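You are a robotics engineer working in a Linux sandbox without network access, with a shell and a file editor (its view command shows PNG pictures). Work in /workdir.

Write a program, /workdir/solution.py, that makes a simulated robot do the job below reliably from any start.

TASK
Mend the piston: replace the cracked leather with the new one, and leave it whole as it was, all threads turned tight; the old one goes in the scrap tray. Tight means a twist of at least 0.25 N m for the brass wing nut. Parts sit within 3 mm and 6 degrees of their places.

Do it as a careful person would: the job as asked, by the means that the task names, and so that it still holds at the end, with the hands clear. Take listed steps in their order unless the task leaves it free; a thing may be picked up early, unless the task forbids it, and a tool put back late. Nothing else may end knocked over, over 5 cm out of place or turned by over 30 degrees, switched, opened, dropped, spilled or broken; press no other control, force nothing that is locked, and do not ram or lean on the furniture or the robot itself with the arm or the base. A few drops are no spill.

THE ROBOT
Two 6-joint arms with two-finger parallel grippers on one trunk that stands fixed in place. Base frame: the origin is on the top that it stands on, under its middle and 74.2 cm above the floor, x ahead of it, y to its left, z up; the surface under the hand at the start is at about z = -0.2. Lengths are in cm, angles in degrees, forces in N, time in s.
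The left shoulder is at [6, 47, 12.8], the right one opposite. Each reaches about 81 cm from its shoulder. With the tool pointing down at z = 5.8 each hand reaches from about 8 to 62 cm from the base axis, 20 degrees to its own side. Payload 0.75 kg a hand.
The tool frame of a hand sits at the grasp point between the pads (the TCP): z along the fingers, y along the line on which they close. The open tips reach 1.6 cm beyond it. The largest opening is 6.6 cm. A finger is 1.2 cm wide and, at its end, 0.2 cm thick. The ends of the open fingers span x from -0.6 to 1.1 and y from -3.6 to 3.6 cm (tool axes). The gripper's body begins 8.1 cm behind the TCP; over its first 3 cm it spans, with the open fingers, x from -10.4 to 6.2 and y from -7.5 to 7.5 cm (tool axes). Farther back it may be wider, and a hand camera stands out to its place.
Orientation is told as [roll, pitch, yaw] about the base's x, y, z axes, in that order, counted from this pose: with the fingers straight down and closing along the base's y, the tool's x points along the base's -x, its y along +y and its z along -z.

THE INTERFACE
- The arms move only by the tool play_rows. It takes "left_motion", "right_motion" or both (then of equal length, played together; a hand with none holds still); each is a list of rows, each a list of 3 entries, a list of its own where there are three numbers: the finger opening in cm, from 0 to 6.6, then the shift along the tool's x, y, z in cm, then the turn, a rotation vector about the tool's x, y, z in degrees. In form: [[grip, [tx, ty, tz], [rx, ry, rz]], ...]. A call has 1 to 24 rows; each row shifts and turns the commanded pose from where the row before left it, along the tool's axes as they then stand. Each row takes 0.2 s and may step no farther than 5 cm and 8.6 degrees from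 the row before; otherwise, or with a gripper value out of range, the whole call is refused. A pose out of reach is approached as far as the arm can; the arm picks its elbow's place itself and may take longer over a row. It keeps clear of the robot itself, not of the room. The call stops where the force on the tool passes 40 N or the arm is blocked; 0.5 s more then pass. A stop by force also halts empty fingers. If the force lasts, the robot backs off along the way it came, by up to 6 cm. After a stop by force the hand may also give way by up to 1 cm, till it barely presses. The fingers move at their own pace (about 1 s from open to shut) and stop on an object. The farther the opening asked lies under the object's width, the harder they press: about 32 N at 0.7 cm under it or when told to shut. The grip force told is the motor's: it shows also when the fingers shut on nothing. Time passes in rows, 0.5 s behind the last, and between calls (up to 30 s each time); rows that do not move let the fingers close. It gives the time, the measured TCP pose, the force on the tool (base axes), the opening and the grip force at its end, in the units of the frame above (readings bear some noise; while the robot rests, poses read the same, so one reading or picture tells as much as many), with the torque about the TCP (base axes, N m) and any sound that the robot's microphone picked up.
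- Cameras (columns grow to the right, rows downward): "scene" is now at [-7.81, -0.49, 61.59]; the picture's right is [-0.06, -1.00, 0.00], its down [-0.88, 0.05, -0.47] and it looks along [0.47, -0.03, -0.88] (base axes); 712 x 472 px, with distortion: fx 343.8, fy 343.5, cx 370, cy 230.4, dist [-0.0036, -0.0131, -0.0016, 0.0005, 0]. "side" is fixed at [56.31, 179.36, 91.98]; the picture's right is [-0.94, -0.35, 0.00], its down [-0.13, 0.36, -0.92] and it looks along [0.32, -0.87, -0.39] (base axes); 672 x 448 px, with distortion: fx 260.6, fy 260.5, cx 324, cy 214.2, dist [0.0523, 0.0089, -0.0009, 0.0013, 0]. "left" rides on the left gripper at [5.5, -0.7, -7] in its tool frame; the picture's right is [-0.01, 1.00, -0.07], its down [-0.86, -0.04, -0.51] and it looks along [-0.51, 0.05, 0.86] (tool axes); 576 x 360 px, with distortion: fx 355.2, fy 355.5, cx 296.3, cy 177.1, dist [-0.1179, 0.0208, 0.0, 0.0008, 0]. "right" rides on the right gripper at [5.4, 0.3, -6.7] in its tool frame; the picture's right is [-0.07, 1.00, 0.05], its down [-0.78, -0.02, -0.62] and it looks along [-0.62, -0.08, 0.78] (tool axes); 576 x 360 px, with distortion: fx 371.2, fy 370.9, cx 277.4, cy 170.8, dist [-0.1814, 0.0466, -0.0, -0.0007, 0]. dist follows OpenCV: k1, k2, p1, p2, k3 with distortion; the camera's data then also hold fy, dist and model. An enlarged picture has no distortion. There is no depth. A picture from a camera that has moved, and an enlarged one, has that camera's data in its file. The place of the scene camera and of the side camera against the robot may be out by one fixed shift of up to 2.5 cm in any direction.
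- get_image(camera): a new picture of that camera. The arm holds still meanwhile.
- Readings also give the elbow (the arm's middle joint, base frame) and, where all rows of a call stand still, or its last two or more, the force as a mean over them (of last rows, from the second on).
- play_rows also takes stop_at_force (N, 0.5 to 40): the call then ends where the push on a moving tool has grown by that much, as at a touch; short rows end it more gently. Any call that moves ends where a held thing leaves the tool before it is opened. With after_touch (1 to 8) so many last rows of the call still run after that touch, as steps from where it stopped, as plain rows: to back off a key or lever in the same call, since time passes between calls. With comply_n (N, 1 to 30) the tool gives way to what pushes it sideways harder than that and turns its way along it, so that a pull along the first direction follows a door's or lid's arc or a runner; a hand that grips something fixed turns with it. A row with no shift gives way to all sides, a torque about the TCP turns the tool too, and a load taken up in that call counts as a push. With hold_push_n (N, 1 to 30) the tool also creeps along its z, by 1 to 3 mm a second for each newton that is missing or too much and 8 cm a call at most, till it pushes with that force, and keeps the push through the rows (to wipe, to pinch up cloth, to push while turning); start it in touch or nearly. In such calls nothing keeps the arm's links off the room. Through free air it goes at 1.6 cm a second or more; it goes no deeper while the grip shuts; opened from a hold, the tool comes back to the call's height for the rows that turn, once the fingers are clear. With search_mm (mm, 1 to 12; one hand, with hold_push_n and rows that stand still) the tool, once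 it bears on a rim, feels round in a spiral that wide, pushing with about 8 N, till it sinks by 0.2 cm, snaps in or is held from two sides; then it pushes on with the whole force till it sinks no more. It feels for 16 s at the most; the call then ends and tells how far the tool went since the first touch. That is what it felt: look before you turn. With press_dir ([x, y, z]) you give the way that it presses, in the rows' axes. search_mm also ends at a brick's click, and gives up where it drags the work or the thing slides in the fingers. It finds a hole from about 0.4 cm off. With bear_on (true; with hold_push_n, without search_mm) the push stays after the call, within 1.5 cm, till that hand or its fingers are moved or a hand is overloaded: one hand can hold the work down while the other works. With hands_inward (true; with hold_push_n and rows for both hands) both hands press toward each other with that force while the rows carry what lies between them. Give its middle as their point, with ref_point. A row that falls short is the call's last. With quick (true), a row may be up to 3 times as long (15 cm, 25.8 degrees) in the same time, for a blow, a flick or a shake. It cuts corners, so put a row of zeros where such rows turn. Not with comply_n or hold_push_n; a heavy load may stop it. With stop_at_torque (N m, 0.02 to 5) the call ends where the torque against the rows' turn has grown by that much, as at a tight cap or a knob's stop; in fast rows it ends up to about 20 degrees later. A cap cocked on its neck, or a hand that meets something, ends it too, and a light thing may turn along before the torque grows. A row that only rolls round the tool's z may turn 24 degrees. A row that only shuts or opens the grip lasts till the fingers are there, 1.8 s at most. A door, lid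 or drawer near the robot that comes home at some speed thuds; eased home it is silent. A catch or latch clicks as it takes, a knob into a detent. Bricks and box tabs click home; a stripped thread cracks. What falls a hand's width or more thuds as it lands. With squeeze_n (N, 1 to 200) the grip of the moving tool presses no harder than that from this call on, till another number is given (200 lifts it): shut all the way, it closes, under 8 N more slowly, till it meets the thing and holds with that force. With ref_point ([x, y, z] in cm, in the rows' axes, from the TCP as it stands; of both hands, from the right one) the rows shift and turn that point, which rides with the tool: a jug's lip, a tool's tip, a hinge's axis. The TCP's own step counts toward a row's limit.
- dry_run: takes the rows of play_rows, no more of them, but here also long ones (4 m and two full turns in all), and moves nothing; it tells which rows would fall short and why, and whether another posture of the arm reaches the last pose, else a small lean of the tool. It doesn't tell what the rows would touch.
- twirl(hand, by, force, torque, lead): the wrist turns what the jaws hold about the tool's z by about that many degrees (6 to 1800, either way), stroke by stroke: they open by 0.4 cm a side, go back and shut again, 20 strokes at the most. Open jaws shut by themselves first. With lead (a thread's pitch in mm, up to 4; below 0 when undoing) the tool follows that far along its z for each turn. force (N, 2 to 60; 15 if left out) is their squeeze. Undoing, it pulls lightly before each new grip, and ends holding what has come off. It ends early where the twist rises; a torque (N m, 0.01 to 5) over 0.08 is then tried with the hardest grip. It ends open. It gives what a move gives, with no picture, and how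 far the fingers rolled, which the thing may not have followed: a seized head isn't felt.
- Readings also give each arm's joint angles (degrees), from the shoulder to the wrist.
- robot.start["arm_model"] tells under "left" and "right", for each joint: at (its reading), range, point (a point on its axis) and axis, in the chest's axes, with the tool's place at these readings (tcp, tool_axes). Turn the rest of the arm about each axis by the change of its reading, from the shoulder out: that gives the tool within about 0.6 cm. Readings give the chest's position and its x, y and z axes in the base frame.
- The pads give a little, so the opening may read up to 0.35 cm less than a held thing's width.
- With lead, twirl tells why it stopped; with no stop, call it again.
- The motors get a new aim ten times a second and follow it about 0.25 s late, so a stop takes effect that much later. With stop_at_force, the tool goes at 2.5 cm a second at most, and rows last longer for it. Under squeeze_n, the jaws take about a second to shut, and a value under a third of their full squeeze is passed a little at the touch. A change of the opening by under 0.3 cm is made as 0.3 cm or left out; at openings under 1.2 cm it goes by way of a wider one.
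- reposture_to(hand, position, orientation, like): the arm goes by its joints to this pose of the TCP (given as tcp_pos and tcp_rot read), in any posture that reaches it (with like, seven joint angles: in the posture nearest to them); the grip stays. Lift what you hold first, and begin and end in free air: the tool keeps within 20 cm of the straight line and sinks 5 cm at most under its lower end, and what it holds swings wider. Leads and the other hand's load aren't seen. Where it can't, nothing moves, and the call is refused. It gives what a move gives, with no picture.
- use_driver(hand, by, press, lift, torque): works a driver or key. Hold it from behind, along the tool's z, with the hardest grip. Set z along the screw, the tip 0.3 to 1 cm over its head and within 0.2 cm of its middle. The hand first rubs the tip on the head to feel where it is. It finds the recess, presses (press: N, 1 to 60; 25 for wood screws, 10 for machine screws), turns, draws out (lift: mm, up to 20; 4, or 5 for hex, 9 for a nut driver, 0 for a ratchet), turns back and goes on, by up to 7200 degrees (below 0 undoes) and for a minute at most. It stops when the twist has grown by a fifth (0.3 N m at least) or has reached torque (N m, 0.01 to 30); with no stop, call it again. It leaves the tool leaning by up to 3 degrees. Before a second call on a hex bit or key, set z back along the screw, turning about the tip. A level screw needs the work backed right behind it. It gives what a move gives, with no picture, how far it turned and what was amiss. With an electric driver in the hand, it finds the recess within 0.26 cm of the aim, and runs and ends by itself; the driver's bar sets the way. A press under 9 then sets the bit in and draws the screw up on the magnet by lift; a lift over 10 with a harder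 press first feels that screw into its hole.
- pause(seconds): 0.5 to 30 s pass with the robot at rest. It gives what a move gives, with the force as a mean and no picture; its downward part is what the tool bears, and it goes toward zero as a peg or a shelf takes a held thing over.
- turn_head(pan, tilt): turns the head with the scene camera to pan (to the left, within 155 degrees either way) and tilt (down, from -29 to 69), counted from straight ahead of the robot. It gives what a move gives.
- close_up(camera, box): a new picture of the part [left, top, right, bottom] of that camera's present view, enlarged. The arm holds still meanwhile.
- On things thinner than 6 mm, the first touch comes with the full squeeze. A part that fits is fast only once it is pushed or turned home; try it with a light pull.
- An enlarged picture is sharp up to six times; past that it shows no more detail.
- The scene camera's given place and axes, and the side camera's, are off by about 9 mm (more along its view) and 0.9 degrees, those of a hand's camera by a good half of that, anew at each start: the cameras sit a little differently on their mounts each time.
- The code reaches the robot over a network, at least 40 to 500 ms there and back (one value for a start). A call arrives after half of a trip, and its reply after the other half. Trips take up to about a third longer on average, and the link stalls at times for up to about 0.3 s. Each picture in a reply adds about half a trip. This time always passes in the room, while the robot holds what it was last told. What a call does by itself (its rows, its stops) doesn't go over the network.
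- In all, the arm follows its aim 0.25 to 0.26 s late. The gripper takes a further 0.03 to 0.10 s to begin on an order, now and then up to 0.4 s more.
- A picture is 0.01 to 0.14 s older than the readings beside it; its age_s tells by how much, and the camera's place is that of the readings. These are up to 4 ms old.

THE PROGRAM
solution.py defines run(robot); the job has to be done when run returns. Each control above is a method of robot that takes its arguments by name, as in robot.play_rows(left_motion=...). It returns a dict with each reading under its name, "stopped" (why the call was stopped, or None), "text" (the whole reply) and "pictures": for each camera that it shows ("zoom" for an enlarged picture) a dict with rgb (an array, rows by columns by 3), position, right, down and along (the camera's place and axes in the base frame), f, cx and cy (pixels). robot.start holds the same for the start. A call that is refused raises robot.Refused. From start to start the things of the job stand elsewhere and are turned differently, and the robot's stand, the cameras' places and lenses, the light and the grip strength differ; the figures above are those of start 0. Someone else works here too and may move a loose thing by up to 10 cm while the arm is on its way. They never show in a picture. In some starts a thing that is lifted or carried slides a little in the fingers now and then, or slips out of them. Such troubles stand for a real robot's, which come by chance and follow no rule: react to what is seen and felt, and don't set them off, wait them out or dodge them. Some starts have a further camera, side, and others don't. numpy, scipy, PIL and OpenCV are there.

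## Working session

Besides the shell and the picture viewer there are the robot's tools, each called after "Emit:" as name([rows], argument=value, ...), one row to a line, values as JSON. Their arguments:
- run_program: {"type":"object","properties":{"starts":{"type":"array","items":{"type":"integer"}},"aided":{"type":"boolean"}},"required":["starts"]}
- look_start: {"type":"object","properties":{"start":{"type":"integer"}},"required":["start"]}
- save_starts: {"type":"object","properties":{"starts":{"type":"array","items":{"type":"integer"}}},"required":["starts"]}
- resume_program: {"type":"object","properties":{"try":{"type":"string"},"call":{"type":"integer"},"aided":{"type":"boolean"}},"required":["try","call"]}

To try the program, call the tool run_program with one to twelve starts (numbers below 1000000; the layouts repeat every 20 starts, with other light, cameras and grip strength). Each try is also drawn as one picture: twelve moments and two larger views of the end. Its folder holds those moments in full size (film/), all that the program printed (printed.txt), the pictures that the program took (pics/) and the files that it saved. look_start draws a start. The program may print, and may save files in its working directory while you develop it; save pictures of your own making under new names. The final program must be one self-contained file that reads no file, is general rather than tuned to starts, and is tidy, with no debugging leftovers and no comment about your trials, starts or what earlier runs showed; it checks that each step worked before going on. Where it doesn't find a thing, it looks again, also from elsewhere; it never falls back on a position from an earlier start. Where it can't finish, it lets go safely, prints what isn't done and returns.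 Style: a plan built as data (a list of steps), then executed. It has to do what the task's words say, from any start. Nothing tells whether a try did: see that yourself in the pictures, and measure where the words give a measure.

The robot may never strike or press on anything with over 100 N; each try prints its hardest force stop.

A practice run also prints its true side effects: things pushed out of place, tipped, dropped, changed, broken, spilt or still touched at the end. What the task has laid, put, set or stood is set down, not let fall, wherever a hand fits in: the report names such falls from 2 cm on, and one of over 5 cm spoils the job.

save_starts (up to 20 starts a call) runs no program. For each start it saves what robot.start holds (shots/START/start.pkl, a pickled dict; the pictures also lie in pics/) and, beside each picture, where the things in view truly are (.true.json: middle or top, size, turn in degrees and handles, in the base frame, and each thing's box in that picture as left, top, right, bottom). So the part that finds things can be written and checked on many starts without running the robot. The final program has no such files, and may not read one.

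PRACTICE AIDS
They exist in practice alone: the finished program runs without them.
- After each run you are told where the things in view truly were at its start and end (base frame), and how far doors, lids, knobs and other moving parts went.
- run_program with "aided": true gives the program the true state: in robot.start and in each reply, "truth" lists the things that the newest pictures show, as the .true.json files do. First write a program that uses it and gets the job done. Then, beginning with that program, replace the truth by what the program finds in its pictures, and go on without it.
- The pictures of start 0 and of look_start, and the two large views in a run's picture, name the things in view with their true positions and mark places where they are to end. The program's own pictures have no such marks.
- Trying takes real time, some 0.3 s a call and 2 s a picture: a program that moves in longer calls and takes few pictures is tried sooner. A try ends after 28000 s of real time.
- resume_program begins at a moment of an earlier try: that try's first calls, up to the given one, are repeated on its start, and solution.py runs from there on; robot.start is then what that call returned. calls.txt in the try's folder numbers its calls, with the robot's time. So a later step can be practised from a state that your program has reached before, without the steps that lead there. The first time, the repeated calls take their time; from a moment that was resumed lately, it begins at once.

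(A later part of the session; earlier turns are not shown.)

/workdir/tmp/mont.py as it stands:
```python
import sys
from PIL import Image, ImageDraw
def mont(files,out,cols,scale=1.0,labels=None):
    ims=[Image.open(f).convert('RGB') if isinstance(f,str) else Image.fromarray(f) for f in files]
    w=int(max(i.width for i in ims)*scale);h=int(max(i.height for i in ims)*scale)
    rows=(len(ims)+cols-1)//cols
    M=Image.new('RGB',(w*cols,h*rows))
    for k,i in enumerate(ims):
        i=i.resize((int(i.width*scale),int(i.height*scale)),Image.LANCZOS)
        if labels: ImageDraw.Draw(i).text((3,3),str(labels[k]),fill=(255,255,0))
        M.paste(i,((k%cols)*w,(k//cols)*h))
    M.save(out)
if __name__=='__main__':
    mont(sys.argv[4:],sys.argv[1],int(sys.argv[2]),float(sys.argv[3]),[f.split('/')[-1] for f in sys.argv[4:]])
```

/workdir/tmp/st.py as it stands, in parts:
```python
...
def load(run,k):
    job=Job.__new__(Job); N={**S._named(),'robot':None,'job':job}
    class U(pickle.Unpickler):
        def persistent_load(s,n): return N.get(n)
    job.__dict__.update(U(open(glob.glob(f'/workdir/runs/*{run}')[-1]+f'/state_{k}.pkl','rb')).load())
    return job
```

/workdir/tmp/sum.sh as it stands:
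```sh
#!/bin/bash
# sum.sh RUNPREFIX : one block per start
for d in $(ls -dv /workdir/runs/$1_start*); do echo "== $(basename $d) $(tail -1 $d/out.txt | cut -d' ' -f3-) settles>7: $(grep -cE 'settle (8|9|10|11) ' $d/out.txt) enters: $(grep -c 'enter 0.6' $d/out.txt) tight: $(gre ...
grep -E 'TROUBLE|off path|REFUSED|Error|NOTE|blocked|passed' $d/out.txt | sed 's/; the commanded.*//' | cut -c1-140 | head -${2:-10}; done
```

Emit:
run_program(starts=[100,6,209,217,275,203,229,261,211,233,218,236], aided=true)

```text
start 100: the program ran to its end; ended at 728 s after 373 calls; force stops 0; side effects: none; picture: runs/060_start100/film.png
truly, at the start (base frame, cm): new leather middle [24.7, 15.8, 0.6], turned -55.0 degrees; brass follower middle [16.9, 4.7, 8.9], turned -94.0 degrees; red rubber valve middle [16.9, 4.7, 10.7], turned -94.0 degrees; steel valve guard middle [16.9, 4.7, 12.1], turned -94.0 degrees; white spacer middle [16.9, 4.7, 13.3], turned -94.0 degrees; brass wing nut middle [16.9, 4.7, 15.1], turned -94.0 degrees; cracked leather middle [16.9, 4.7, 8.1], turned -94.0 degrees; scrap tray top [17.1, -16.3, 0.3], turned -96.0 degrees; piston leaflet middle [40.8, -3.9, 13.5], turned -89.0 degrees; scrap tray middle [17.1, -16.3, 1.3], turned -96.0 degrees
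truly, at the end (base frame, cm): new leather middle [16.9, 4.6, 8.1], turned -71.0 degrees; brass follower middle [16.9, 4.6, 8.9], turned -94.0 degrees; red rubber valve middle [16.9, 4.6, 10.7], turned -92.0 degrees; steel valve guard middle [16.9, 4.7, 12.1], turned -94.0 degrees; white spacer middle [16.9, 4.6, 13.3], turned -110.0 degrees; brass wing nut middle [16.9, 4.7, 15.1], turned 33.0 degrees; cracked leather middle [17.5, -16.1, 1.0], turned -100.0 degrees; scrap tray top [17.1, -16.3, 0.3], turned -96.0 degrees; scrap tray middle [17.1, -16.3, 1.3], turned -96.0 degrees; piston leaflet middle [40.8, -3.9, 13.5], turned -89.0 degrees
The piston is mended.

start 6: the program ran to its end; ended at 826 s after 355 calls; force stops 0; side effects: none; picture: runs/060_start6/film.png
truly, at the start (base frame, cm): new leather middle [37.6, -0.3, 0.3], turned -121.0 degrees; brass follower middle [24.9, -4.7, 9.1], turned -95.0 degrees; red rubber valve middle [24.9, -4.7, 11.0], turned -95.0 degrees; steel valve guard middle [24.9, -4.7, 12.4], turned -95.0 degrees; white spacer middle [24.9, -4.7, 13.7], turned -95.0 degrees; brass wing nut middle [24.9, -4.7, 15.6], turned -95.0 degrees; cracked leather middle [24.9, -4.7, 8.2], turned -95.0 degrees; scrap tray top [14.0, 3.7, -0.1], turned 175.0 degrees; scrap tray middle [14.0, 3.7, 0.9], turned 175.0 degrees; piston leaflet middle [52.9, -17.2, 13.8], turned -94.0 degrees
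truly, at the end (base frame, cm): new leather middle [24.9, -4.6, 8.2], turned -112.0 degrees; brass follower middle [24.9, -4.7, 9.1], turned -95.0 degrees; red rubber valve middle [24.9, -4.7, 11.0], turned -95.0 degrees; steel valve guard middle [24.9, -4.6, 12.4], turned -96.0 degrees; white spacer middle [25.0, -4.6, 13.7], turned -96.0 degrees; brass wing nut middle [24.9, -4.7, 15.6], turned 63.0 degrees; cracked leather middle [14.4, 4.1, 0.7], turned -84.0 degrees; scrap tray top [14.0, 3.7, -0.1], turned 175.0 degrees; scrap tray middle [14.0, 3.7, 0.9], turned 175.0 degrees; piston leaflet middle [52.9, -17.2, 13.8], turned -94.0 degrees
The piston is mended.

start 209: the program ran to its end; ended at 905 s after 435 calls; force stops 0; side effects: none; picture: runs/060_start209/film.png
truly, at the start (base frame, cm): new leather middle [26.2, 18.2, 0.7], turned -103.0 degrees; brass follower middle [25.3, -0.9, 8.8], turned -84.0 degrees; red rubber valve middle [25.3, -0.9, 10.6], turned -84.0 degrees; steel valve guard middle [25.3, -0.9, 11.9], turned -84.0 degrees; white spacer middle [25.3, -0.9, 13.1], turned -84.0 degrees; brass wing nut middle [25.3, -0.9, 14.9], turned -84.0 degrees; cracked leather middle [25.3, -0.9, 8.0], turned -84.0 degrees; scrap tray top [29.2, -21.0, 0.3], turned -78.0 degrees; scrap tray middle [29.2, -21.0, 1.2], turned -78.0 degrees; piston leaflet middle [53.7, 15.2, 12.8], turned -70.0 degrees
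truly, at the end (base frame, cm): new leather middle [25.3, -1.0, 8.0], turned -115.0 degrees; brass follower middle [25.3, -1.0, 8.8], turned -84.0 degrees; red rubber valve middle [25.3, -1.0, 10.6], turned -79.0 degrees; steel valve guard middle [25.3, -0.9, 11.9], turned -75.0 degrees; white spacer middle [25.3, -1.0, 13.1], turned -82.0 degrees; brass wing nut middle [25.3, -0.9, 14.9], turned 83.0 degrees; cracked leather middle [28.8, -20.7, 1.1], turned -102.0 degrees; scrap tray top [29.2, -21.0, 0.3], turned -78.0 degrees; scrap tray middle [29.2, -21.0, 1.2], turned -78.0 degrees; piston leaflet middle [53.7, 15.2, 12.8], turned -70.0 degrees
take off the follower: the brass follower is not in the fingers
take off the follower: the brass follower is not in the fingers
put on the follower: stopped in row 5 (right hand): the held thing left the tool; the commanded pose is now the measured one
The piston is mended.

start 217: the program ran to its end; ended at 660 s after 336 calls; force stops 0; side effects: none; picture: runs/060_start217/film.png
truly, at the start (base frame, cm): new leather middle [11.1, 20.7, -0.2], turned -5.0 degrees; brass follower middle [17.7, 3.2, 8.1], turned -89.0 degrees; red rubber valve middle [17.7, 3.2, 10.0], turned -89.0 degrees; steel valve guard middle [17.7, 3.2, 11.3], turned -89.0 degrees; white spacer middle [17.7, 3.2, 12.6], turned -89.0 degrees; brass wing nut middle [17.7, 3.2, 14.4], turned -89.0 degrees; cracked leather middle [17.7, 3.2, 7.3], turned -89.0 degrees; scrap tray top [17.6, -21.0, -0.6], turned -99.0 degrees; piston leaflet middle [38.5, 5.0, 13.0], turned -95.0 degrees; scrap tray middle [17.6, -21.0, 0.4], turned -99.0 degrees
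truly, at the end (base frame, cm): new leather middle [17.7, 3.2, 7.3], turned -1.0 degrees; brass follower middle [17.6, 3.2, 8.1], turned -88.0 degrees; red rubber valve middle [17.6, 3.2, 10.0], turned -82.0 degrees; steel valve guard middle [17.6, 3.2, 11.3], turned -88.0 degrees; white spacer middle [17.7, 3.2, 12.6], turned -88.0 degrees; brass wing nut middle [17.7, 3.2, 14.4], turned -66.0 degrees; cracked leather middle [18.0, -20.7, 0.2], turned -115.0 degrees; scrap tray top [17.6, -20.9, -0.6], turned -99.0 degrees; scrap tray middle [17.6, -20.9, 0.4], turned -99.0 degrees; piston leaflet middle [38.5, 5.0, 13.0], turned -95.0 degrees
The piston is mended.

start 275: the program ran to its end; ended at 745 s after 399 calls; force stops 1, the hardest at 40 N; side effects: none; picture: runs/060_start275/film.png
truly, at the start (base frame, cm): new leather middle [11.6, 23.3, 0.3], turned -178.0 degrees; brass follower middle [29.4, 5.1, 8.1], turned -83.0 degrees; red rubber valve middle [29.4, 5.1, 9.9], turned -83.0 degrees; steel valve guard middle [29.4, 5.1, 11.1], turned -83.0 degrees; white spacer middle [29.4, 5.1, 12.3], turned -83.0 degrees; brass wing nut middle [29.4, 5.1, 14.0], turned -83.0 degrees; cracked leather middle [29.4, 5.1, 7.4], turned -83.0 degrees; scrap tray top [32.8, -16.9, 0.0], turned -85.0 degrees; scrap tray middle [32.8, -16.9, 1.1], turned -85.0 degrees; piston leaflet middle [56.0, 3.5, 13.0], turned -73.0 degrees
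truly, at the end (base frame, cm): new leather middle [29.5, 5.2, 7.4], turned -163.0 degrees; brass follower middle [29.4, 5.1, 8.1], turned -84.0 degrees; red rubber valve middle [29.4, 5.1, 9.9], turned -97.0 degrees; steel valve guard middle [29.4, 5.2, 11.1], turned -86.0 degrees; white spacer middle [29.4, 5.1, 12.3], turned -86.0 degrees; brass wing nut middle [29.4, 5.1, 14.0], turned 51.0 degrees; cracked leather middle [33.1, -17.0, 0.8], turned -94.0 degrees; scrap tray top [32.8, -16.9, 0.0], turned -85.0 degrees; scrap tray middle [32.8, -16.9, 1.1], turned -85.0 degrees
put on the rubber valve: stopped in row 2 (left hand): the force on the tool passed its limit at 40 N (the readings are from after the stop); the commanded pose is now the measured one
The piston is mended.

start 203: the program ran to its end; ended at 688 s after 351 calls; force stops 0; side effects: none; picture: runs/060_start203/film.png
truly, at the start (base frame, cm): new leather middle [9.0, -9.3, 0.7], turned -129.0 degrees; brass follower middle [20.5, 0.6, 8.8], turned -92.0 degrees; red rubber valve middle [20.5, 0.6, 10.6], turned -92.0 degrees; steel valve guard middle [20.5, 0.6, 11.9], turned -92.0 degrees; white spacer middle [20.5, 0.6, 13.1], turned -92.0 degrees; brass wing nut middle [20.5, 0.6, 14.9], turned -92.0 degrees; cracked leather middle [20.5, 0.6, 8.0], turned -92.0 degrees; scrap tray top [20.8, -19.2, 0.3], turned -91.0 degrees; scrap tray middle [20.8, -19.2, 1.4], turned -91.0 degrees; piston leaflet middle [46.2, -0.8, 12.3], turned -110.0 degrees
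truly, at the end (base frame, cm): new leather middle [20.5, 0.6, 8.0], turned -143.0 degrees; brass follower middle [20.4, 0.6, 8.8], turned -91.0 degrees; red rubber valve middle [20.4, 0.6, 10.6], turned -92.0 degrees; steel valve guard middle [20.5, 0.7, 11.9], turned -92.0 degrees; white spacer middle [20.5, 0.6, 13.1], turned -92.0 degrees; brass wing nut middle [20.5, 0.6, 14.9], turned -77.0 degrees; cracked leather middle [20.3, -18.3, 1.1], turned -101.0 degrees; scrap tray top [20.8, -19.2, 0.3], turned -91.0 degrees; scrap tray middle [20.8, -19.2, 1.4], turned -91.0 degrees; piston leaflet middle [46.2, -0.8, 12.3], turned -110.0 degrees
The piston is mended.

start 229: the program ran to its end; ended at 848 s after 406 calls; force stops 0; side effects: none; picture: runs/060_start229/film.png
truly, at the start (base frame, cm): new leather middle [26.2, 18.2, 0.7], turned -103.0 degrees; brass follower middle [25.3, -0.9, 8.8], turned -84.0 degrees; red rubber valve middle [25.3, -0.9, 10.6], turned -84.0 degrees; steel valve guard middle [25.3, -0.9, 11.9], turned -84.0 degrees; white spacer middle [25.3, -0.9, 13.1], turned -84.0 degrees; brass wing nut middle [25.3, -0.9, 14.9], turned -84.0 degrees; cracked leather middle [25.3, -0.9, 8.0], turned -84.0 degrees; scrap tray top [29.2, -21.0, 0.3], turned -78.0 degrees; scrap tray middle [29.2, -21.0, 1.2], turned -78.0 degrees; piston leaflet middle [53.7, 15.2, 12.8], turned -70.0 degrees
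truly, at the end (base frame, cm): new leather middle [25.3, -0.9, 8.0], turned -115.0 degrees; brass follower middle [25.3, -0.9, 8.8], turned -84.0 degrees; red rubber valve middle [25.3, -1.0, 10.6], turned -77.0 degrees; steel valve guard middle [25.3, -0.9, 11.9], turned -97.0 degrees; white spacer middle [25.3, -0.9, 13.1], turned -80.0 degrees; brass wing nut middle [25.3, -0.9, 14.9], turned 82.0 degrees; cracked leather middle [29.0, -20.6, 1.1], turned -102.0 degrees; scrap tray top [29.2, -21.0, 0.3], turned -78.0 degrees; scrap tray middle [29.2, -21.0, 1.2], turned -78.0 degrees; piston leaflet middle [53.7, 15.2, 12.8], turned -70.0 degrees
put on the valve guard: stopped in row 6 (right hand): the held thing left the tool; the commanded pose is now the measured one
The piston is mended.

start 261: the program ran to its end; ended at 845 s after 426 calls; force stops 0; side effects: none; picture: runs/060_start261/film.png
truly, at the start (base frame, cm): new leather middle [44.2, 0.8, 0.8], turned 174.0 degrees; brass follower middle [31.6, 0.1, 9.7], turned -92.0 degrees; red rubber valve middle [31.6, 0.1, 11.6], turned -92.0 degrees; steel valve guard middle [31.6, 0.1, 13.1], turned -92.0 degrees; white spacer middle [31.6, 0.1, 14.4], turned -92.0 degrees; brass wing nut middle [31.6, 0.1, 16.4], turned -92.0 degrees; cracked leather middle [31.6, 0.1, 8.8], turned -92.0 degrees; scrap tray top [30.3, -24.1, 0.3], turned -93.0 degrees; scrap tray middle [30.3, -24.1, 1.4], turned -93.0 degrees
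truly, at the end (base frame, cm): new leather middle [31.5, 0.1, 8.8], turned 164.0 degrees; brass follower middle [31.6, 0.1, 9.7], turned -92.0 degrees; red rubber valve middle [31.6, 0.1, 11.7], turned -97.0 degrees; steel valve guard middle [31.5, 0.2, 13.1], turned -97.0 degrees; white spacer middle [31.5, 0.2, 14.4], turned -95.0 degrees; brass wing nut middle [31.6, 0.1, 16.4], turned -45.0 degrees; cracked leather middle [30.3, -23.5, 1.2], turned -110.0 degrees; scrap tray top [30.3, -24.1, 0.3], turned -93.0 degrees; scrap tray middle [30.3, -24.1, 1.4], turned -93.0 degrees
take off the valve guard: stopped in row 16 (left hand): the held thing left the tool; the commanded pose is now the measured one
put on the new leather: the new leather is not where it was
put on the new leather: the new leather is not where it was
put on the new leather: the new leather is not where it was
The piston is mended.

start 211: the program ran to its end; ended at 842 s after 389 calls; force stops 0; side effects: none; picture: runs/060_start211/film.png
truly, at the start (base frame, cm): new leather middle [11.5, 11.5, 0.1], turned -171.0 degrees; brass follower middle [18.1, -6.0, 9.0], turned -96.0 degrees; red rubber valve middle [18.1, -6.0, 11.0], turned -96.0 degrees; steel valve guard middle [18.1, -6.0, 12.4], turned -96.0 degrees; white spacer middle [18.1, -6.0, 13.8], turned -96.0 degrees; brass wing nut middle [18.1, -6.0, 15.7], turned -96.0 degrees; cracked leather middle [18.1, -6.0, 8.1], turned -96.0 degrees; scrap tray top [16.2, -29.3, -0.4], turned -109.0 degrees; scrap tray middle [16.2, -29.3, 0.5], turned -109.0 degrees
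truly, at the end (base frame, cm): new leather middle [18.1, -5.9, 8.1], turned 178.0 degrees; brass follower middle [18.1, -5.9, 9.0], turned -96.0 degrees; red rubber valve middle [18.0, -5.9, 11.0], turned -106.0 degrees; steel valve guard middle [18.1, -5.9, 12.4], turned -68.0 degrees; white spacer middle [18.0, -5.9, 13.8], turned -97.0 degrees; brass wing nut middle [18.1, -6.0, 15.7], turned -81.0 degrees; cracked leather middle [16.4, -28.5, 0.5], turned -48.0 degrees; scrap tray top [16.2, -29.3, -0.4], turned -109.0 degrees; scrap tray middle [16.2, -29.3, 0.5], turned -109.0 degrees; piston leaflet middle [38.7, 0.7, 11.7], turned -98.0 degrees
put on the rubber valve: stopped in row 5 (right hand): the held thing left the tool; the commanded pose is now the measured one
The piston is mended.

start 233: the program ran to its end; ended at 805 s after 397 calls; force stops 0; side effects: none; picture: runs/060_start233/film.png
truly, at the start (base frame, cm): new leather middle [23.3, 0.3, 0.5], turned -141.0 degrees; brass follower middle [18.8, 8.3, 8.9], turned -85.0 degrees; red rubber valve middle [18.8, 8.3, 10.8], turned -85.0 degrees; steel valve guard middle [18.8, 8.3, 12.2], turned -85.0 degrees; white spacer middle [18.8, 8.3, 13.5], turned -85.0 degrees; brass wing nut middle [18.8, 8.3, 15.3], turned -85.0 degrees; cracked leather middle [18.8, 8.3, 8.1], turned -85.0 degrees; scrap tray top [22.8, -12.8, 0.1], turned -95.0 degrees; scrap tray middle [22.8, -12.8, 1.1], turned -95.0 degrees; piston leaflet middle [47.0, -0.1, 13.5], turned -72.0 degrees
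truly, at the end (base frame, cm): new leather middle [18.7, 8.3, 8.1], turned -143.0 degrees; brass follower middle [18.8, 8.3, 8.9], turned -85.0 degrees; red rubber valve middle [18.7, 8.3, 10.8], turned -78.0 degrees; steel valve guard middle [18.8, 8.3, 12.2], turned -106.0 degrees; white spacer middle [18.7, 8.4, 13.5], turned -84.0 degrees; brass wing nut middle [18.8, 8.3, 15.3], turned 47.0 degrees; cracked leather middle [22.8, -12.8, 0.9], turned -87.0 degrees; scrap tray top [22.8, -12.8, 0.1], turned -95.0 degrees; scrap tray middle [22.8, -12.8, 1.1], turned -95.0 degrees; piston leaflet middle [47.0, -0.1, 13.5], turned -72.0 degrees
The piston is mended.

start 218: the program ran to its end; ended at 693 s after 348 calls; force stops 0; side effects: none; picture: runs/060_start218/film.png
truly, at the start (base frame, cm): new leather middle [19.4, 18.1, 0.4], turned 140.0 degrees; brass follower middle [18.8, 3.4, 8.1], turned -85.0 degrees; red rubber valve middle [18.8, 3.4, 9.8], turned -85.0 degrees; steel valve guard middle [18.8, 3.4, 11.1], turned -85.0 degrees; white spacer middle [18.8, 3.4, 12.2], turned -85.0 degrees; brass wing nut middle [18.8, 3.4, 13.9], turned -85.0 degrees; cracked leather middle [18.8, 3.4, 7.4], turned -85.0 degrees; scrap tray top [21.7, -17.1, 0.1], turned -97.0 degrees; piston leaflet middle [40.1, 6.2, 12.3], turned -80.0 degrees; scrap tray middle [21.7, -17.1, 1.2], turned -97.0 degrees
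truly, at the end (base frame, cm): new leather middle [18.8, 3.4, 7.4], turned 132.0 degrees; brass follower middle [18.7, 3.4, 8.1], turned -86.0 degrees; red rubber valve middle [18.7, 3.4, 9.8], turned -86.0 degrees; steel valve guard middle [18.8, 3.4, 11.1], turned -86.0 degrees; white spacer middle [18.8, 3.4, 12.2], turned -75.0 degrees; brass wing nut middle [18.8, 3.4, 13.9], turned 89.0 degrees; cracked leather middle [21.3, -16.1, 0.8], turned -97.0 degrees; scrap tray top [21.7, -17.1, 0.1], turned -97.0 degrees; scrap tray middle [21.7, -17.1, 1.2], turned -97.0 degrees; piston leaflet middle [40.1, 6.2, 12.3], turned -80.0 degrees
The piston is mended.

start 236: the program ran to its end; ended at 829 s after 386 calls; force stops 0; side effects: none; picture: runs/060_start236/film.png
truly, at the start (base frame, cm): new leather middle [34.3, -2.2, 0.6], turned 25.0 degrees; brass follower middle [24.4, 8.4, 8.5], turned -85.0 degrees; red rubber valve middle [24.4, 8.4, 10.3], turned -85.0 degrees; steel valve guard middle [24.4, 8.4, 11.6], turned -85.0 degrees; white spacer middle [24.4, 8.4, 12.7], turned -85.0 degrees; brass wing nut middle [24.4, 8.4, 14.5], turned -85.0 degrees; cracked leather middle [24.4, 8.4, 7.8], turned -85.0 degrees; scrap tray top [27.8, -12.1, 0.2], turned -67.0 degrees; scrap tray middle [27.8, -12.1, 1.2], turned -67.0 degrees; piston leaflet middle [52.0, 2.7, 13.9], turned -89.0 degrees
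truly, at the end (base frame, cm): new leather middle [24.4, 8.3, 7.8], turned 51.0 degrees; brass follower middle [24.4, 8.4, 8.5], turned -86.0 degrees; red rubber valve middle [24.4, 8.4, 10.3], turned -87.0 degrees; steel valve guard middle [24.5, 8.4, 11.6], turned -85.0 degrees; white spacer middle [24.4, 8.4, 12.8], turned -86.0 degrees; brass wing nut middle [24.4, 8.4, 14.5], turned 89.0 degrees; cracked leather middle [27.8, -11.8, 1.0], turned -88.0 degrees; scrap tray top [27.8, -12.1, 0.2], turned -67.0 degrees; scrap tray middle [27.8, -12.1, 1.2], turned -67.0 degrees
The piston is mended.
```

```bash
cd /workdir; bash tmp/sum.sh 056 4; for d in runs/056*; do echo $d $(grep ' leaflet' $d/out.txt | cut -d' ' -f3 | tr '\n' ' ') / $(grep ' shade' $d/out.txt | awk '{print $NF}' | tr '\n' ' '); done
```

```text
runs/056* /ls: cannot access '/workdir/runs/056_start*': No such file or directory
grep: runs/056*/out.txt: No such file or directory
grep: runs/056*/out.txt: No such file or directory
```

```bash
cd /workdir && cp -r src tmp/src_v8; bash tmp/sum.sh 060 4 | cut -c1-125; for d in runs/060*; do echo $d $(grep ' leaflet' $d/out.txt | cut -d' ' -f3 | tr '\n' ' ') / $(grep ' shade' $d/out.txt | awk '{print $NF}' | tr '\n' ' '); done; cat tmp/o.sh
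```

```text
== 060_start6 calls 356 pics 83 clock 823.5 cpu 46.404 settles>7: 0 enters: 6 tight: 25.5 0.51 0.48
== 060_start100 calls 374 pics 85 clock 727.2 cpu 45.548 settles>7: 0 enters: 6 tight: 23.0 0.49 0.41
== 060_start203 calls 352 pics 82 clock 687.2 cpu 44.65 settles>7: 0 enters: 7 tight: 23.0 0.51 0.46
== 060_start209 calls 436 pics 113 clock 903.6 cpu 67.179 settles>7: 0 enters: 9 tight: 13.0 0.5 0.43
[159] TROUBLE the brass follower is not in the fingers
[178] TROUBLE the brass follower is not in the fingers
[250] TROUBLE stopped in row 5 (right hand): the held thing left the tool
== 060_start211 calls 390 pics 91 clock 840.2 cpu 52.84 settles>7: 0 enters: 6 tight: 13.0 0.49 0.43
[231] TROUBLE stopped in row 5 (right hand): the held thing left the tool
== 060_start217 calls 337 pics 82 clock 659.1 cpu 45.975 settles>7: 0 enters: 6 tight: 13.0 0.47 0.39
== 060_start218 calls 349 pics 82 clock 691.9 cpu 45.401 settles>7: 0 enters: 6 tight: 30.5 0.46 0.42
== 060_start229 calls 407 pics 94 clock 846.6 cpu 51.402 settles>7: 0 enters: 8 tight: 18.0 0.51 0.44
[259] TROUBLE stopped in row 6 (right hand): the held thing left the tool
== 060_start233 calls 398 pics 87 clock 803.5 cpu 48.023 settles>7: 1 enters: 6 tight: 18.0 0.48 0.43
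== 060_start236 calls 387 pics 90 clock 827.7 cpu 46.479 settles>7: 0 enters: 6 tight: 25.5 0.47 0.4
== 060_start261 calls 427 pics 134 clock 843.5 cpu 141.7 settles>7: 0 enters: 6 tight: 25.5 0.51 0.4
[129] NOTE play_rows {'heard': 'thud'}
[129] TROUBLE stopped in row 16 (left hand): the held thing left the tool
[195] TROUBLE the new leather is not where it was
[216] TROUBLE the new leather is not where it was
== 060_start275 calls 400 pics 112 clock 741.4 cpu 61.38 settles>7: 0 enters: 11 tight: 28.0 0.46 0.44
[216] STOPPED play_rows stopped in row 2 (left hand): the force on the tool passed its limit at 40 N (the readings are from a
[216] NOTE play_rows {'stops so far': '1, the hardest at 40 N'}
[216] TROUBLE stopped in row 2 (left hand): the force on the tool passed its limit at 40 N (the readings are from after the s
[217] NOTE play_rows {'stops so far': '1, the hardest at 40 N'}
runs/060_start100 0.794 0.829 0.835 0.834 0.836 / 0.463 0.459
runs/060_start203 0.648 0.617 0.668 0.654 0.647 / 0.436 0.431
runs/060_start209 0.837 0.795 0.805 0.804 0.809 0.807 0.805 0.807 / 0.455 0.462 0.464
runs/060_start211 0.831 0.802 0.825 0.835 0.836 0.821 / 0.343 0.33 0.335
runs/060_start217 0.767 0.765 0.78 0.781 0.775 / 0.438 0.434
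runs/060_start218 0.832 0.844 0.847 0.854 0.848 / 0.333 0.325
runs/060_start229 0.905 0.891 0.889 0.887 0.891 0.889 / 0.278 0.276 0.262
runs/060_start233 0.897 0.888 0.89 0.886 0.888 / 0.374 0.364
runs/060_start236 0.851 0.908 0.441 0.409 0.43 / 0.33 0.333
runs/060_start261 0.802 0.785 0.799 0.796 0.795 0.795 0.796 0.793 0.793 / 0.46 0.444 1.189 0.465 1.01 0.939 0.708 0.967 1.31 1.213 0.338 0.462 0.456 1.175 0.474 1.0 0.522 0.701 0.887 1.303 1.206 0.352 0.464 0.458 0.466 0.447 0.462
runs/060_start275 0.791 0.794 0.796 0.795 0.797 0.791 / 0.413 0.419 0.41 0.824 0.969 0.462 0.601 1.185 0.954 0.415 0.418 0.427 0.838 0.994 0.54 0.455 0.52 0.417 0.409 0.431 0.793 0.994 0.406 0.457 0.518
runs/060_start6 0.791 0.798 0.784 0.787 0.787 / 0.416 0.583
#!/bin/bash
# o.sh RUN from to [grep-args]
f=$(ls -d /workdir/runs/*$1 2>/dev/null | tail -1)/out.txt; [ "$1" = r ] && f=/workdir/tmp/replay/out.txt
a=$2; b=$3; shift 3
awk -v a=$a -v b=$b '{if(match($0,/^\[[0-9]+\]/)) n=substr($0,2,RLENGTH-2)+0; if(n>=a&&n<=b)print}' $f | sed "s/'name': '[a-z ]*', //; s/'size.*'yaw'//; s/  */ /g; s/\[ /[/g; s/'foot_top_z'//" | grep "${@:-.}" | cut -c1-170
```

```bash
cd /workdir && bash tmp/o.sh 060_start275 200 290 -vE ' free |NOTE|faces|shade|travel' | cut -c1-150 | head -64; echo; bash tmp/o.sh 060_start261 190 262 -E 'lying|new leather|TROUBLE|grasp|cracked' | cut -c1-130 | head -40
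```

```text
[200] gripped brass follower 1.883 [0.02 -0.01 1.57] 19.2
[203] hold 0.767 [-0.01 0.01 -0.1 0.93 -0. -0.13] 0.999 tips in part [-0. 0. 1.67] tilt 1.032 1 1
[203] rod 0.614 210 [0.05 0.03 0.03 0.27 -0. 0.05]
[205] settle 2 [-0.28 0.65 -0.62 -0.17 0.9 -0.04]
[206] enter 0.6 -0.37 [-0.05 -0.06] [0.02 0.08 16.35] w 3.51 F [3.5, -7.0, 0.2] T 0.01 spin -1 t 409.5
[207] enter 1.2 -0.35 [-0.04 -0.05] [0.01 0.06 15.72] w 3.51 F [1.6, -3.1, -2.0] T -0.01 spin -1 t 411.1
[208] seated 0.11 [-0.04 0. 9.5 ] w 3.51 F [1.6, -1.9, 9.3] T 0.0 spin -2 t 415.2
[209] on rod brass follower 0.672 [0.06 0.05 -0.09 -0.17 -2.19 59.36] -84.0
[212] rod 0.663 558 [0.07 0.08 0.09 -0.17 -0.25 -0.32]
[212] on rod brass follower 0.78 [0.03 0.01 0.07 0.51 -0.27 -0.14] -84.0
[212] STEP 13 mount red rubber valve 419.4
[212] grasp left 0 0.0 0.0
[214] lying red rubber valve 0.694 [-0.01 0.03 -0.01] -0.136 tilt 0.603 0
[215] settle 0 [0.62 0.08 -0.72 -0.06 0.05 -0.01]
[216] STOPPED play_rows stopped in row 2 (left hand): the force on the tool passed its limit at 40 N (the readings are from after the stop); the comma
[216] TROUBLE stopped in row 2 (left hand): the force on the tool passed its limit at 40 N (the readings are from after the stop); the commanded pose 
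[222] leaflet 0.797 [46.62 0.67 -0.59] 16.787 [1.01 1.01 1. ]
[222] tray 0.52 [33.11 -17.02 -0.59] 94.807 [13.2 11.85 2.13]
[223] search cracked leather 0.561 [32.91 -16.95 -0.18] [33.1, -17.0, 0.8] tilt 0.311
[224] search cracked leather 0.557 [32.9 -16.92 -0.16] [33.1, -17.0, 0.8] tilt 0.22
[225] search cracked leather 0.547 [32.89 -16.93 -0.15] [33.1, -17.0, 0.8] tilt 0.237
[227] search cracked leather 0.231 [22.28 15.27 -0.63] [33.1, -17.0, 0.8] tilt 0.087
[228] search cracked leather 0.177 [38.57 38.02 -0.6 ] [33.1, -17.0, 0.8] tilt 0.056
[229] search cracked leather 0.219 [-11.28 32.99 -0.61] [33.1, -17.0, 0.8] tilt 0.038
[230] search red rubber valve 0.716 [12.78 13.56 -0.68] [12.8, 13.4, 0.2] tilt 0.25
[231] search steel valve guard 0.712 [30.67 19.32 -0.69] [30.7, 19.2, 0.2] tilt 0.084
[232] search white spacer 0.863 [21.6 16.21 -0.59] [21.6, 16.1, 0.1] tilt 0.124
[233] search brass wing nut 0.718 [15.58 4.27 -0.56] [15.7, 4.1, 0.8] tilt 0.417
[233] grasp left 0 0.0 0.0
[235] lying red rubber valve 0.719 [-0.12 0.18 -0.03] -0.12 tilt 0.667 0
[236] settle 0 [0.17 0.17 -0.59 0.06 -0.2 0.18]
[237] gripped red rubber valve 0.966 [0.01 -0.02 0.45] 0.9
[240] hold 0.618 [-0.07 0.01 0.05 0.11 0.74 -0.14] 0.931 tips in part [0.09 -0.01 0.4 ] tilt 0.623 1 1
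[240] rod 0.69 392 [0.04 0.03 0. 0.26 -0.09 0.12]
[241] settle 1 [-0.23 -0.45 0.14 0.25 0.06 0.08]
[242] enter 0.6 0.51 [0.03 0.08] [-0.08 -0.11 15.93] w 1.82 F [2.5, -2.4, 9.0] T -0.03 spin 0 t 463.8
[244] hold 0.647 [-0.01 -0.01 0.02 -0.19 0.13 -0.06] 0.933 tips in part [0.1 -0.01 0.38] tilt 0.602 1 1
[244] rod 0.687 388 [0.05 0.01 -0.02 0.23 -0.11 0.02]
[245] settle 1 [0.38 -0.83 0.74 0.41 0.33 0.07]
[246] enter 0.6 0.51 [0.04 0.03] [-0.12 -0.07 15.91] w 1.82 F [3.3, -3.8, 9.3] T 0.0 spin 0 t 469.6
[248] hold 0.638 [-0. -0. 0.01 0.02 -0.06 -0.1 ] 0.93 tips in part [0.1 -0.01 0.37] tilt 0.308 2 1
[248] rod 0.684 385 [0.03 0.02 -0. 0.27 -0.07 -0.01]
[250] settle 2 [0.25 -0.33 0. 0.07 -0.09 0.02]
[251] enter 0.6 0.52 [0.14 0.04] [-0.22 -0.13 15.91] w 1.82 F [1.8, -3.0, 10.3] T 0.01 spin 0 t 475.6
[253] hold 0.624 [0. 0. -0.01 -0.03 0.09 -0.08] 0.93 tips in part [0.1 -0.01 0.38] tilt 0.419 2 1
[253] rod 0.671 378 [0.04 0.04 0.02 0.17 -0.1 0.08]
[254] settle 1 [0.36 0.01 -0.11 0.37 -0.09 0.03]
[255] enter 0.6 0.48 [-0.1 0.03] [0.01 -0.02 15.88] w 1.82 F [0.4, -1.8, 7.4] T -0.05 spin 0 t 481.6
[257] hold 0.631 [-0.01 -0. 0.01 0.02 -0.12 -0.21] 0.929 tips in part [0.11 -0.01 0.36] tilt 0.19 2 1
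[257] rod 0.676 381 [0.04 0.02 -0.01 0.22 -0.07 0.06]
[258] settle 1 [0.52 -0.35 0.64 -0.1 -0.73 0.03]
[259] enter 0.6 0.54 [0.03 0.11] [-0.09 -0.16 15.93] w 1.82 F [1.3, -2.3, 9.7] T 0.0 spin 0 t 486.7
[261] hold 0.632 [-0. -0. -0. -0.02 0.21 0. ] 0.931 tips in part [0.1 -0. 0.37] tilt 0.351 2 1
[261] rod 0.685 388 [0.07 0.05 -0.04 0.21 -0.14 0.05]
[262] settle 1 [0.5 0.83 0.56 0.09 0.32 0.01]
[263] enter 0.6 -0.06 [0. -0.07] [-0.14 0.02 15.28] w 1.94 F [1.7, -1.9, 0.6] T 0.0 spin 0 t 492.5
[264] enter 1.2 -0.24 [0.03 -0.06] [-0.16 0.01 14.45] w 1.94 F [1.6, -2.3, 0.2] T 0.0 spin -1 t 494.6
[265] seated 0.25 [-0.15 0.01 10.66] w 1.96 F [0.9, -1.4, 10.4] T -0.04 spin 0 t 497.9
[268] rod 0.584 509 [0.02 0.09 0. -0.04 -0.18 0.13]
[268] on rod red rubber valve 0.654 [-0.02 0.06 -0.01 0.69 -1.61 -0.01] -96.0
[268] STEP 14 mount steel valve guard 501.2
[268] grasp left 0 0.0 0.0
[270] lying steel valve guard 0.8 [-0.1 0.11 -0.07] -0.17 tilt 0.378 0
[271] settle 0 [0.35 0.4 -0.39 -0.13 0.19 -0.14]

[191] search cracked leather 0.218 [-7. 37.61 -0.16] [30.3, -23.5, 1.2] tilt 0.098
[191] STEP 11 mount new leather 393.7
[195] faces new leather [(-52, 0.11), (-60, 0.08), (-13, 0.16), (-41, 0.06)] 0
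[195] lying new leather 0.159 [-4.14 -1.42 0.02] 2.903 tilt 91.868 0
[195] faces new leather [(-50, 0.12), (-64, 0.07), (-9, 0.21), (-39, 0.07)] 0
[195] lying new leather 0.207 [0.2 1.13 -0.62] 2.264 tilt 80.496 0
[195] faces new leather [(-49, 0.12), (-64, 0.07), (-20, 0.17), (-38, 0.07)] 0
[195] lying new leather 0.175 [-3.82 -1.41 0.64] 3.52 tilt 91.912 0
[195] TROUBLE the new leather is not where it was
[201] search cracked leather 0.6 [29.8 -23.49 0.41] [30.3, -23.5, 1.2] tilt 0.225
[202] search cracked leather 0.594 [30.03 -23.64 0.06] [30.3, -23.5, 1.2] tilt 0.507
[203] search cracked leather 0.595 [30. -23.63 0.09] [30.3, -23.5, 1.2] tilt 0.533
[204] search cracked leather 0.092 [-9.16 -18.45 -0.15] [30.3, -23.5, 1.2] tilt 0.172
[207] search cracked leather 0.223 [-6.92 37.58 -0.16] [30.3, -23.5, 1.2] tilt 0.18
[208] faces new leather [(-30, 0.19), (-44, 0.14), (76, 0.64), (-28, 0.14)] 0
[208] search new leather 0.643 [-6.1 28.36 2.75] [44.2, 0.8, 0.8] tilt 88.733
[216] faces new leather [(-53, 0.11), (-59, 0.09), (-5, 0.25), (-41, 0.05)] 0
[216] lying new leather 0.247 [-2.02 1.3 -0.17] 2.72 tilt 78.665 0
[216] faces new leather [(-51, 0.12), (-64, 0.07), (-5, 0.25), (-39, 0.07)] 0
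[216] lying new leather 0.25 [-2.56 1.43 -0.66] 2.225 tilt 78.725 0
[216] faces new leather [(-53, 0.11), (-57, 0.09), (-7, 0.22), (-38, 0.07)] 0
[216] lying new leather 0.222 [-1.29 1.08 0.46] 3.351 tilt 79.365 0
[216] TROUBLE the new leather is not where it was
[222] search cracked leather 0.613 [29.82 -23.51 0.38] [30.3, -23.5, 1.2] tilt 0.229
[223] faces new leather [(-27, 0.2), (-44, 0.14), (76, 0.64), (-28, 0.14)] 0
[223] search new leather 0.641 [-2.69 28.68 2.78] [44.2, 0.8, 0.8] tilt 91.273
[231] faces new leather [(-59, 0.09), (-70, 0.05), (-12, 0.18), (-44, 0.03)] 0
[231] lying new leather 0.176 [-4.51 1.16 -0.14] 2.778 tilt 82.953 0
[231] faces new leather [(-59, 0.09), (-71, 0.05), (-13, 0.17), (-44, 0.03)] 0
[231] lying new leather 0.166 [-4.32 1.36 -0.66] 2.261 tilt 81.682 0
[231] faces new leather [(-59, 0.09), (-71, 0.05), (-11, 0.18), (-44, 0.04)] 0
[231] lying new leather 0.176 [-4.28 1.03 0.41] 3.324 tilt 82.97 0
[231] TROUBLE the new leather is not where it was
[237] search cracked leather 0.592 [29.83 -23.51 0.37] [30.3, -23.5, 1.2] tilt 0.253
[238] search cracked leather 0.601 [30.03 -23.64 0.05] [30.3, -23.5, 1.2] tilt 0.498
[239] faces new leather [(-29, 0.2), (-39, 0.16), (3, 0.33), (-27, 0.14)] 0
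[239] search new leather 0.334 [-4.53 25.57 2.74] [44.2, 0.8, 0.8] tilt 88.498
[240] faces new leather [(-21, 0.22), (-38, 0.16), (40, 0.55), (-24, 0.16)] 0
[240] search new leather 0.547 [-4.52 25.87 2.77] [44.2, 0.8, 0.8] tilt 88.765
[241] faces new leather [(-14, 0.25), (-13, 0.25), (-45, 0.11), (-11, 0.23)] 0
```

```bash
cd /workdir && cat tmp/show.py | head -12; bash tmp/o.sh 060_start261 25 45 -E 'search' | cut -c1-110;  bash tmp/o.sh 060_start261 241 275 -E 'search new|lying' | cut -c1-110; python - <<'E'
import pickle
L=pickle.load(open('/workdir/runs/060_start275/log.pkl','rb'))
for i in range(214,219):
    n,k,r=L[i]; print(i,n,str(k)[-200:],{q:r.get(q) for q in ('left_tcp_pos','left_force','left_torque','left_width','left_grasp_force')})
E
python tmp/show.py 060_start261 3 0.42 208 223 240 216
```

```text
import sys,glob;sys.path.insert(0,'/workdir/tmp')
from mont import mont
from PIL import Image
import numpy as np
# show.py run cols scale calls...   (c=crop)
run=glob.glob(f'/workdir/runs/*{sys.argv[1]}')[-1] if sys.argv[1]!='r' else '/workdir/tmp/replay'
cols=int(sys.argv[2]);sc=sys.argv[3];crop=sc.endswith('c');sc=float(sc.rstrip('c'))
fs=sorted(glob.glob(run+'/s0*.jpg')+glob.glob(run+'/s1*.jpg'));num=lambda f:int(f.split('/')[-1][1:5])
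sel=[]
for a in sys.argv[4:]:
    lo,hi=(a.split('-')*2)[:2];sel+=[f for f in fs if int(lo)<=num(f)<=int(hi)]
ims=[np.array(Image.open(f)) for f in sel or fs]
[31] search new leather 0.338 [41.98 2.91 1.57] [44.2, 0.8, 0.8] tilt 179.755
[32] search new leather 0.474 [11.01 27.76 2.53] [44.2, 0.8, 0.8] tilt 75.292
[33] search new leather 0.431 [27.91 -12.85 2.62] [44.2, 0.8, 0.8] tilt 81.375
[34] search new leather 0.333 [41.98 2.92 1.57] [44.2, 0.8, 0.8] tilt 179.815
[35] search new leather 0.233 [28.94 -12.99 2.6 ] [44.2, 0.8, 0.8] tilt 79.935
[36] search new leather 0.553 [-4.52 25.92 2.77] [44.2, 0.8, 0.8] tilt 88.794
[37] search new leather 0.425 [-5.02 -21.32 2.74] [44.2, 0.8, 0.8] tilt 91.242
[241] search new leather 0.234 [24.13 15.46 1.54] [44.2, 0.8, 0.8] tilt 179.643
[242] search new leather 0.632 [43.72 0.66 -0.02] [44.2, 0.8, 0.8] tilt 0.257
[250] lying new leather 0.763 [0.19 -0.17 -0.42] -0.301 tilt 0.071 0
[268] lying brass follower 0.767 [-0.01 0.17 0.09] -0.036 tilt 0.649 0
214 get_image {'camera': 'left'} {'left_tcp_pos': None, 'left_force': None, 'left_torque': None, 'left_width': None, 'left_grasp_force': None}
215 play_rows 667142984553, [-0.01, 0.03, 0.47], [-0.04, 0.0, -0.05]], [6.469667142984553, [-0.01, -0.01, 0.14], [0.06, 0.0, -0.01]], [6.469667142984553, [-0.02, -0.02, 0.03], [0.04, -0.02, 0.03]]], 'quick': False} {'left_tcp_pos': [12.71, 13.03, 1.71], 'left_force': [0.8, -1.0, 2.5], 'left_torque': [0.09, 0.0, -0.03], 'left_width': 6.61, 'left_grasp_force': 0.0}
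216 play_rows {'left_motion': [[6.469667142984553, [-0.23, 0.02, -0.41], [0.0, -0.68, 0.01]], [0.0, [0.0, 0.0, 0.0], [0.0, 0.0, 0.0]]], 'squeeze_n': 1.308} {'left_tcp_pos': [12.69, 12.97, 1.78], 'left_force': [-0.3, -0.4, -1.9], 'left_torque': [-0.04, -0.02, -0.01], 'left_width': 3.01, 'left_grasp_force': 0.0}
217 play_rows {'left_motion': [[0.0, [-0.45, -0.03, -0.78], [0.05, -1.45, 0.06]], [4.21, [0.0, 0.0, 0.0], [0.0, 0.0, 0.0]]]} {'left_tcp_pos': [12.67, 12.93, 1.81], 'left_force': [0.5, -1.1, -2.6], 'left_torque': [-0.02, 0.0, 0.01], 'left_width': 4.21, 'left_grasp_force': 0.0}
218 play_rows , [0.01, 0.0, 0.02]], [4.21, [0.0, -0.01, -0.22], [0.01, 0.0, 0.01]], [4.21, [0.0, -0.0, -0.07], [0.0, 0.0, 0.0]], [4.21, [0.09, 0.0, 0.07], [-0.0, 0.18, 0.0]]], 'quick': False, 'stop_at_force': 25.0} {'left_tcp_pos': [12.65, 12.73, 6.09], 'left_force': [-0.5, 0.2, -3.4], 'left_torque': [-0.13, 0.05, -0.03], 'left_width': 4.21, 'left_grasp_force': 0.1}
24
```

View /workdir/tmp/a.jpg

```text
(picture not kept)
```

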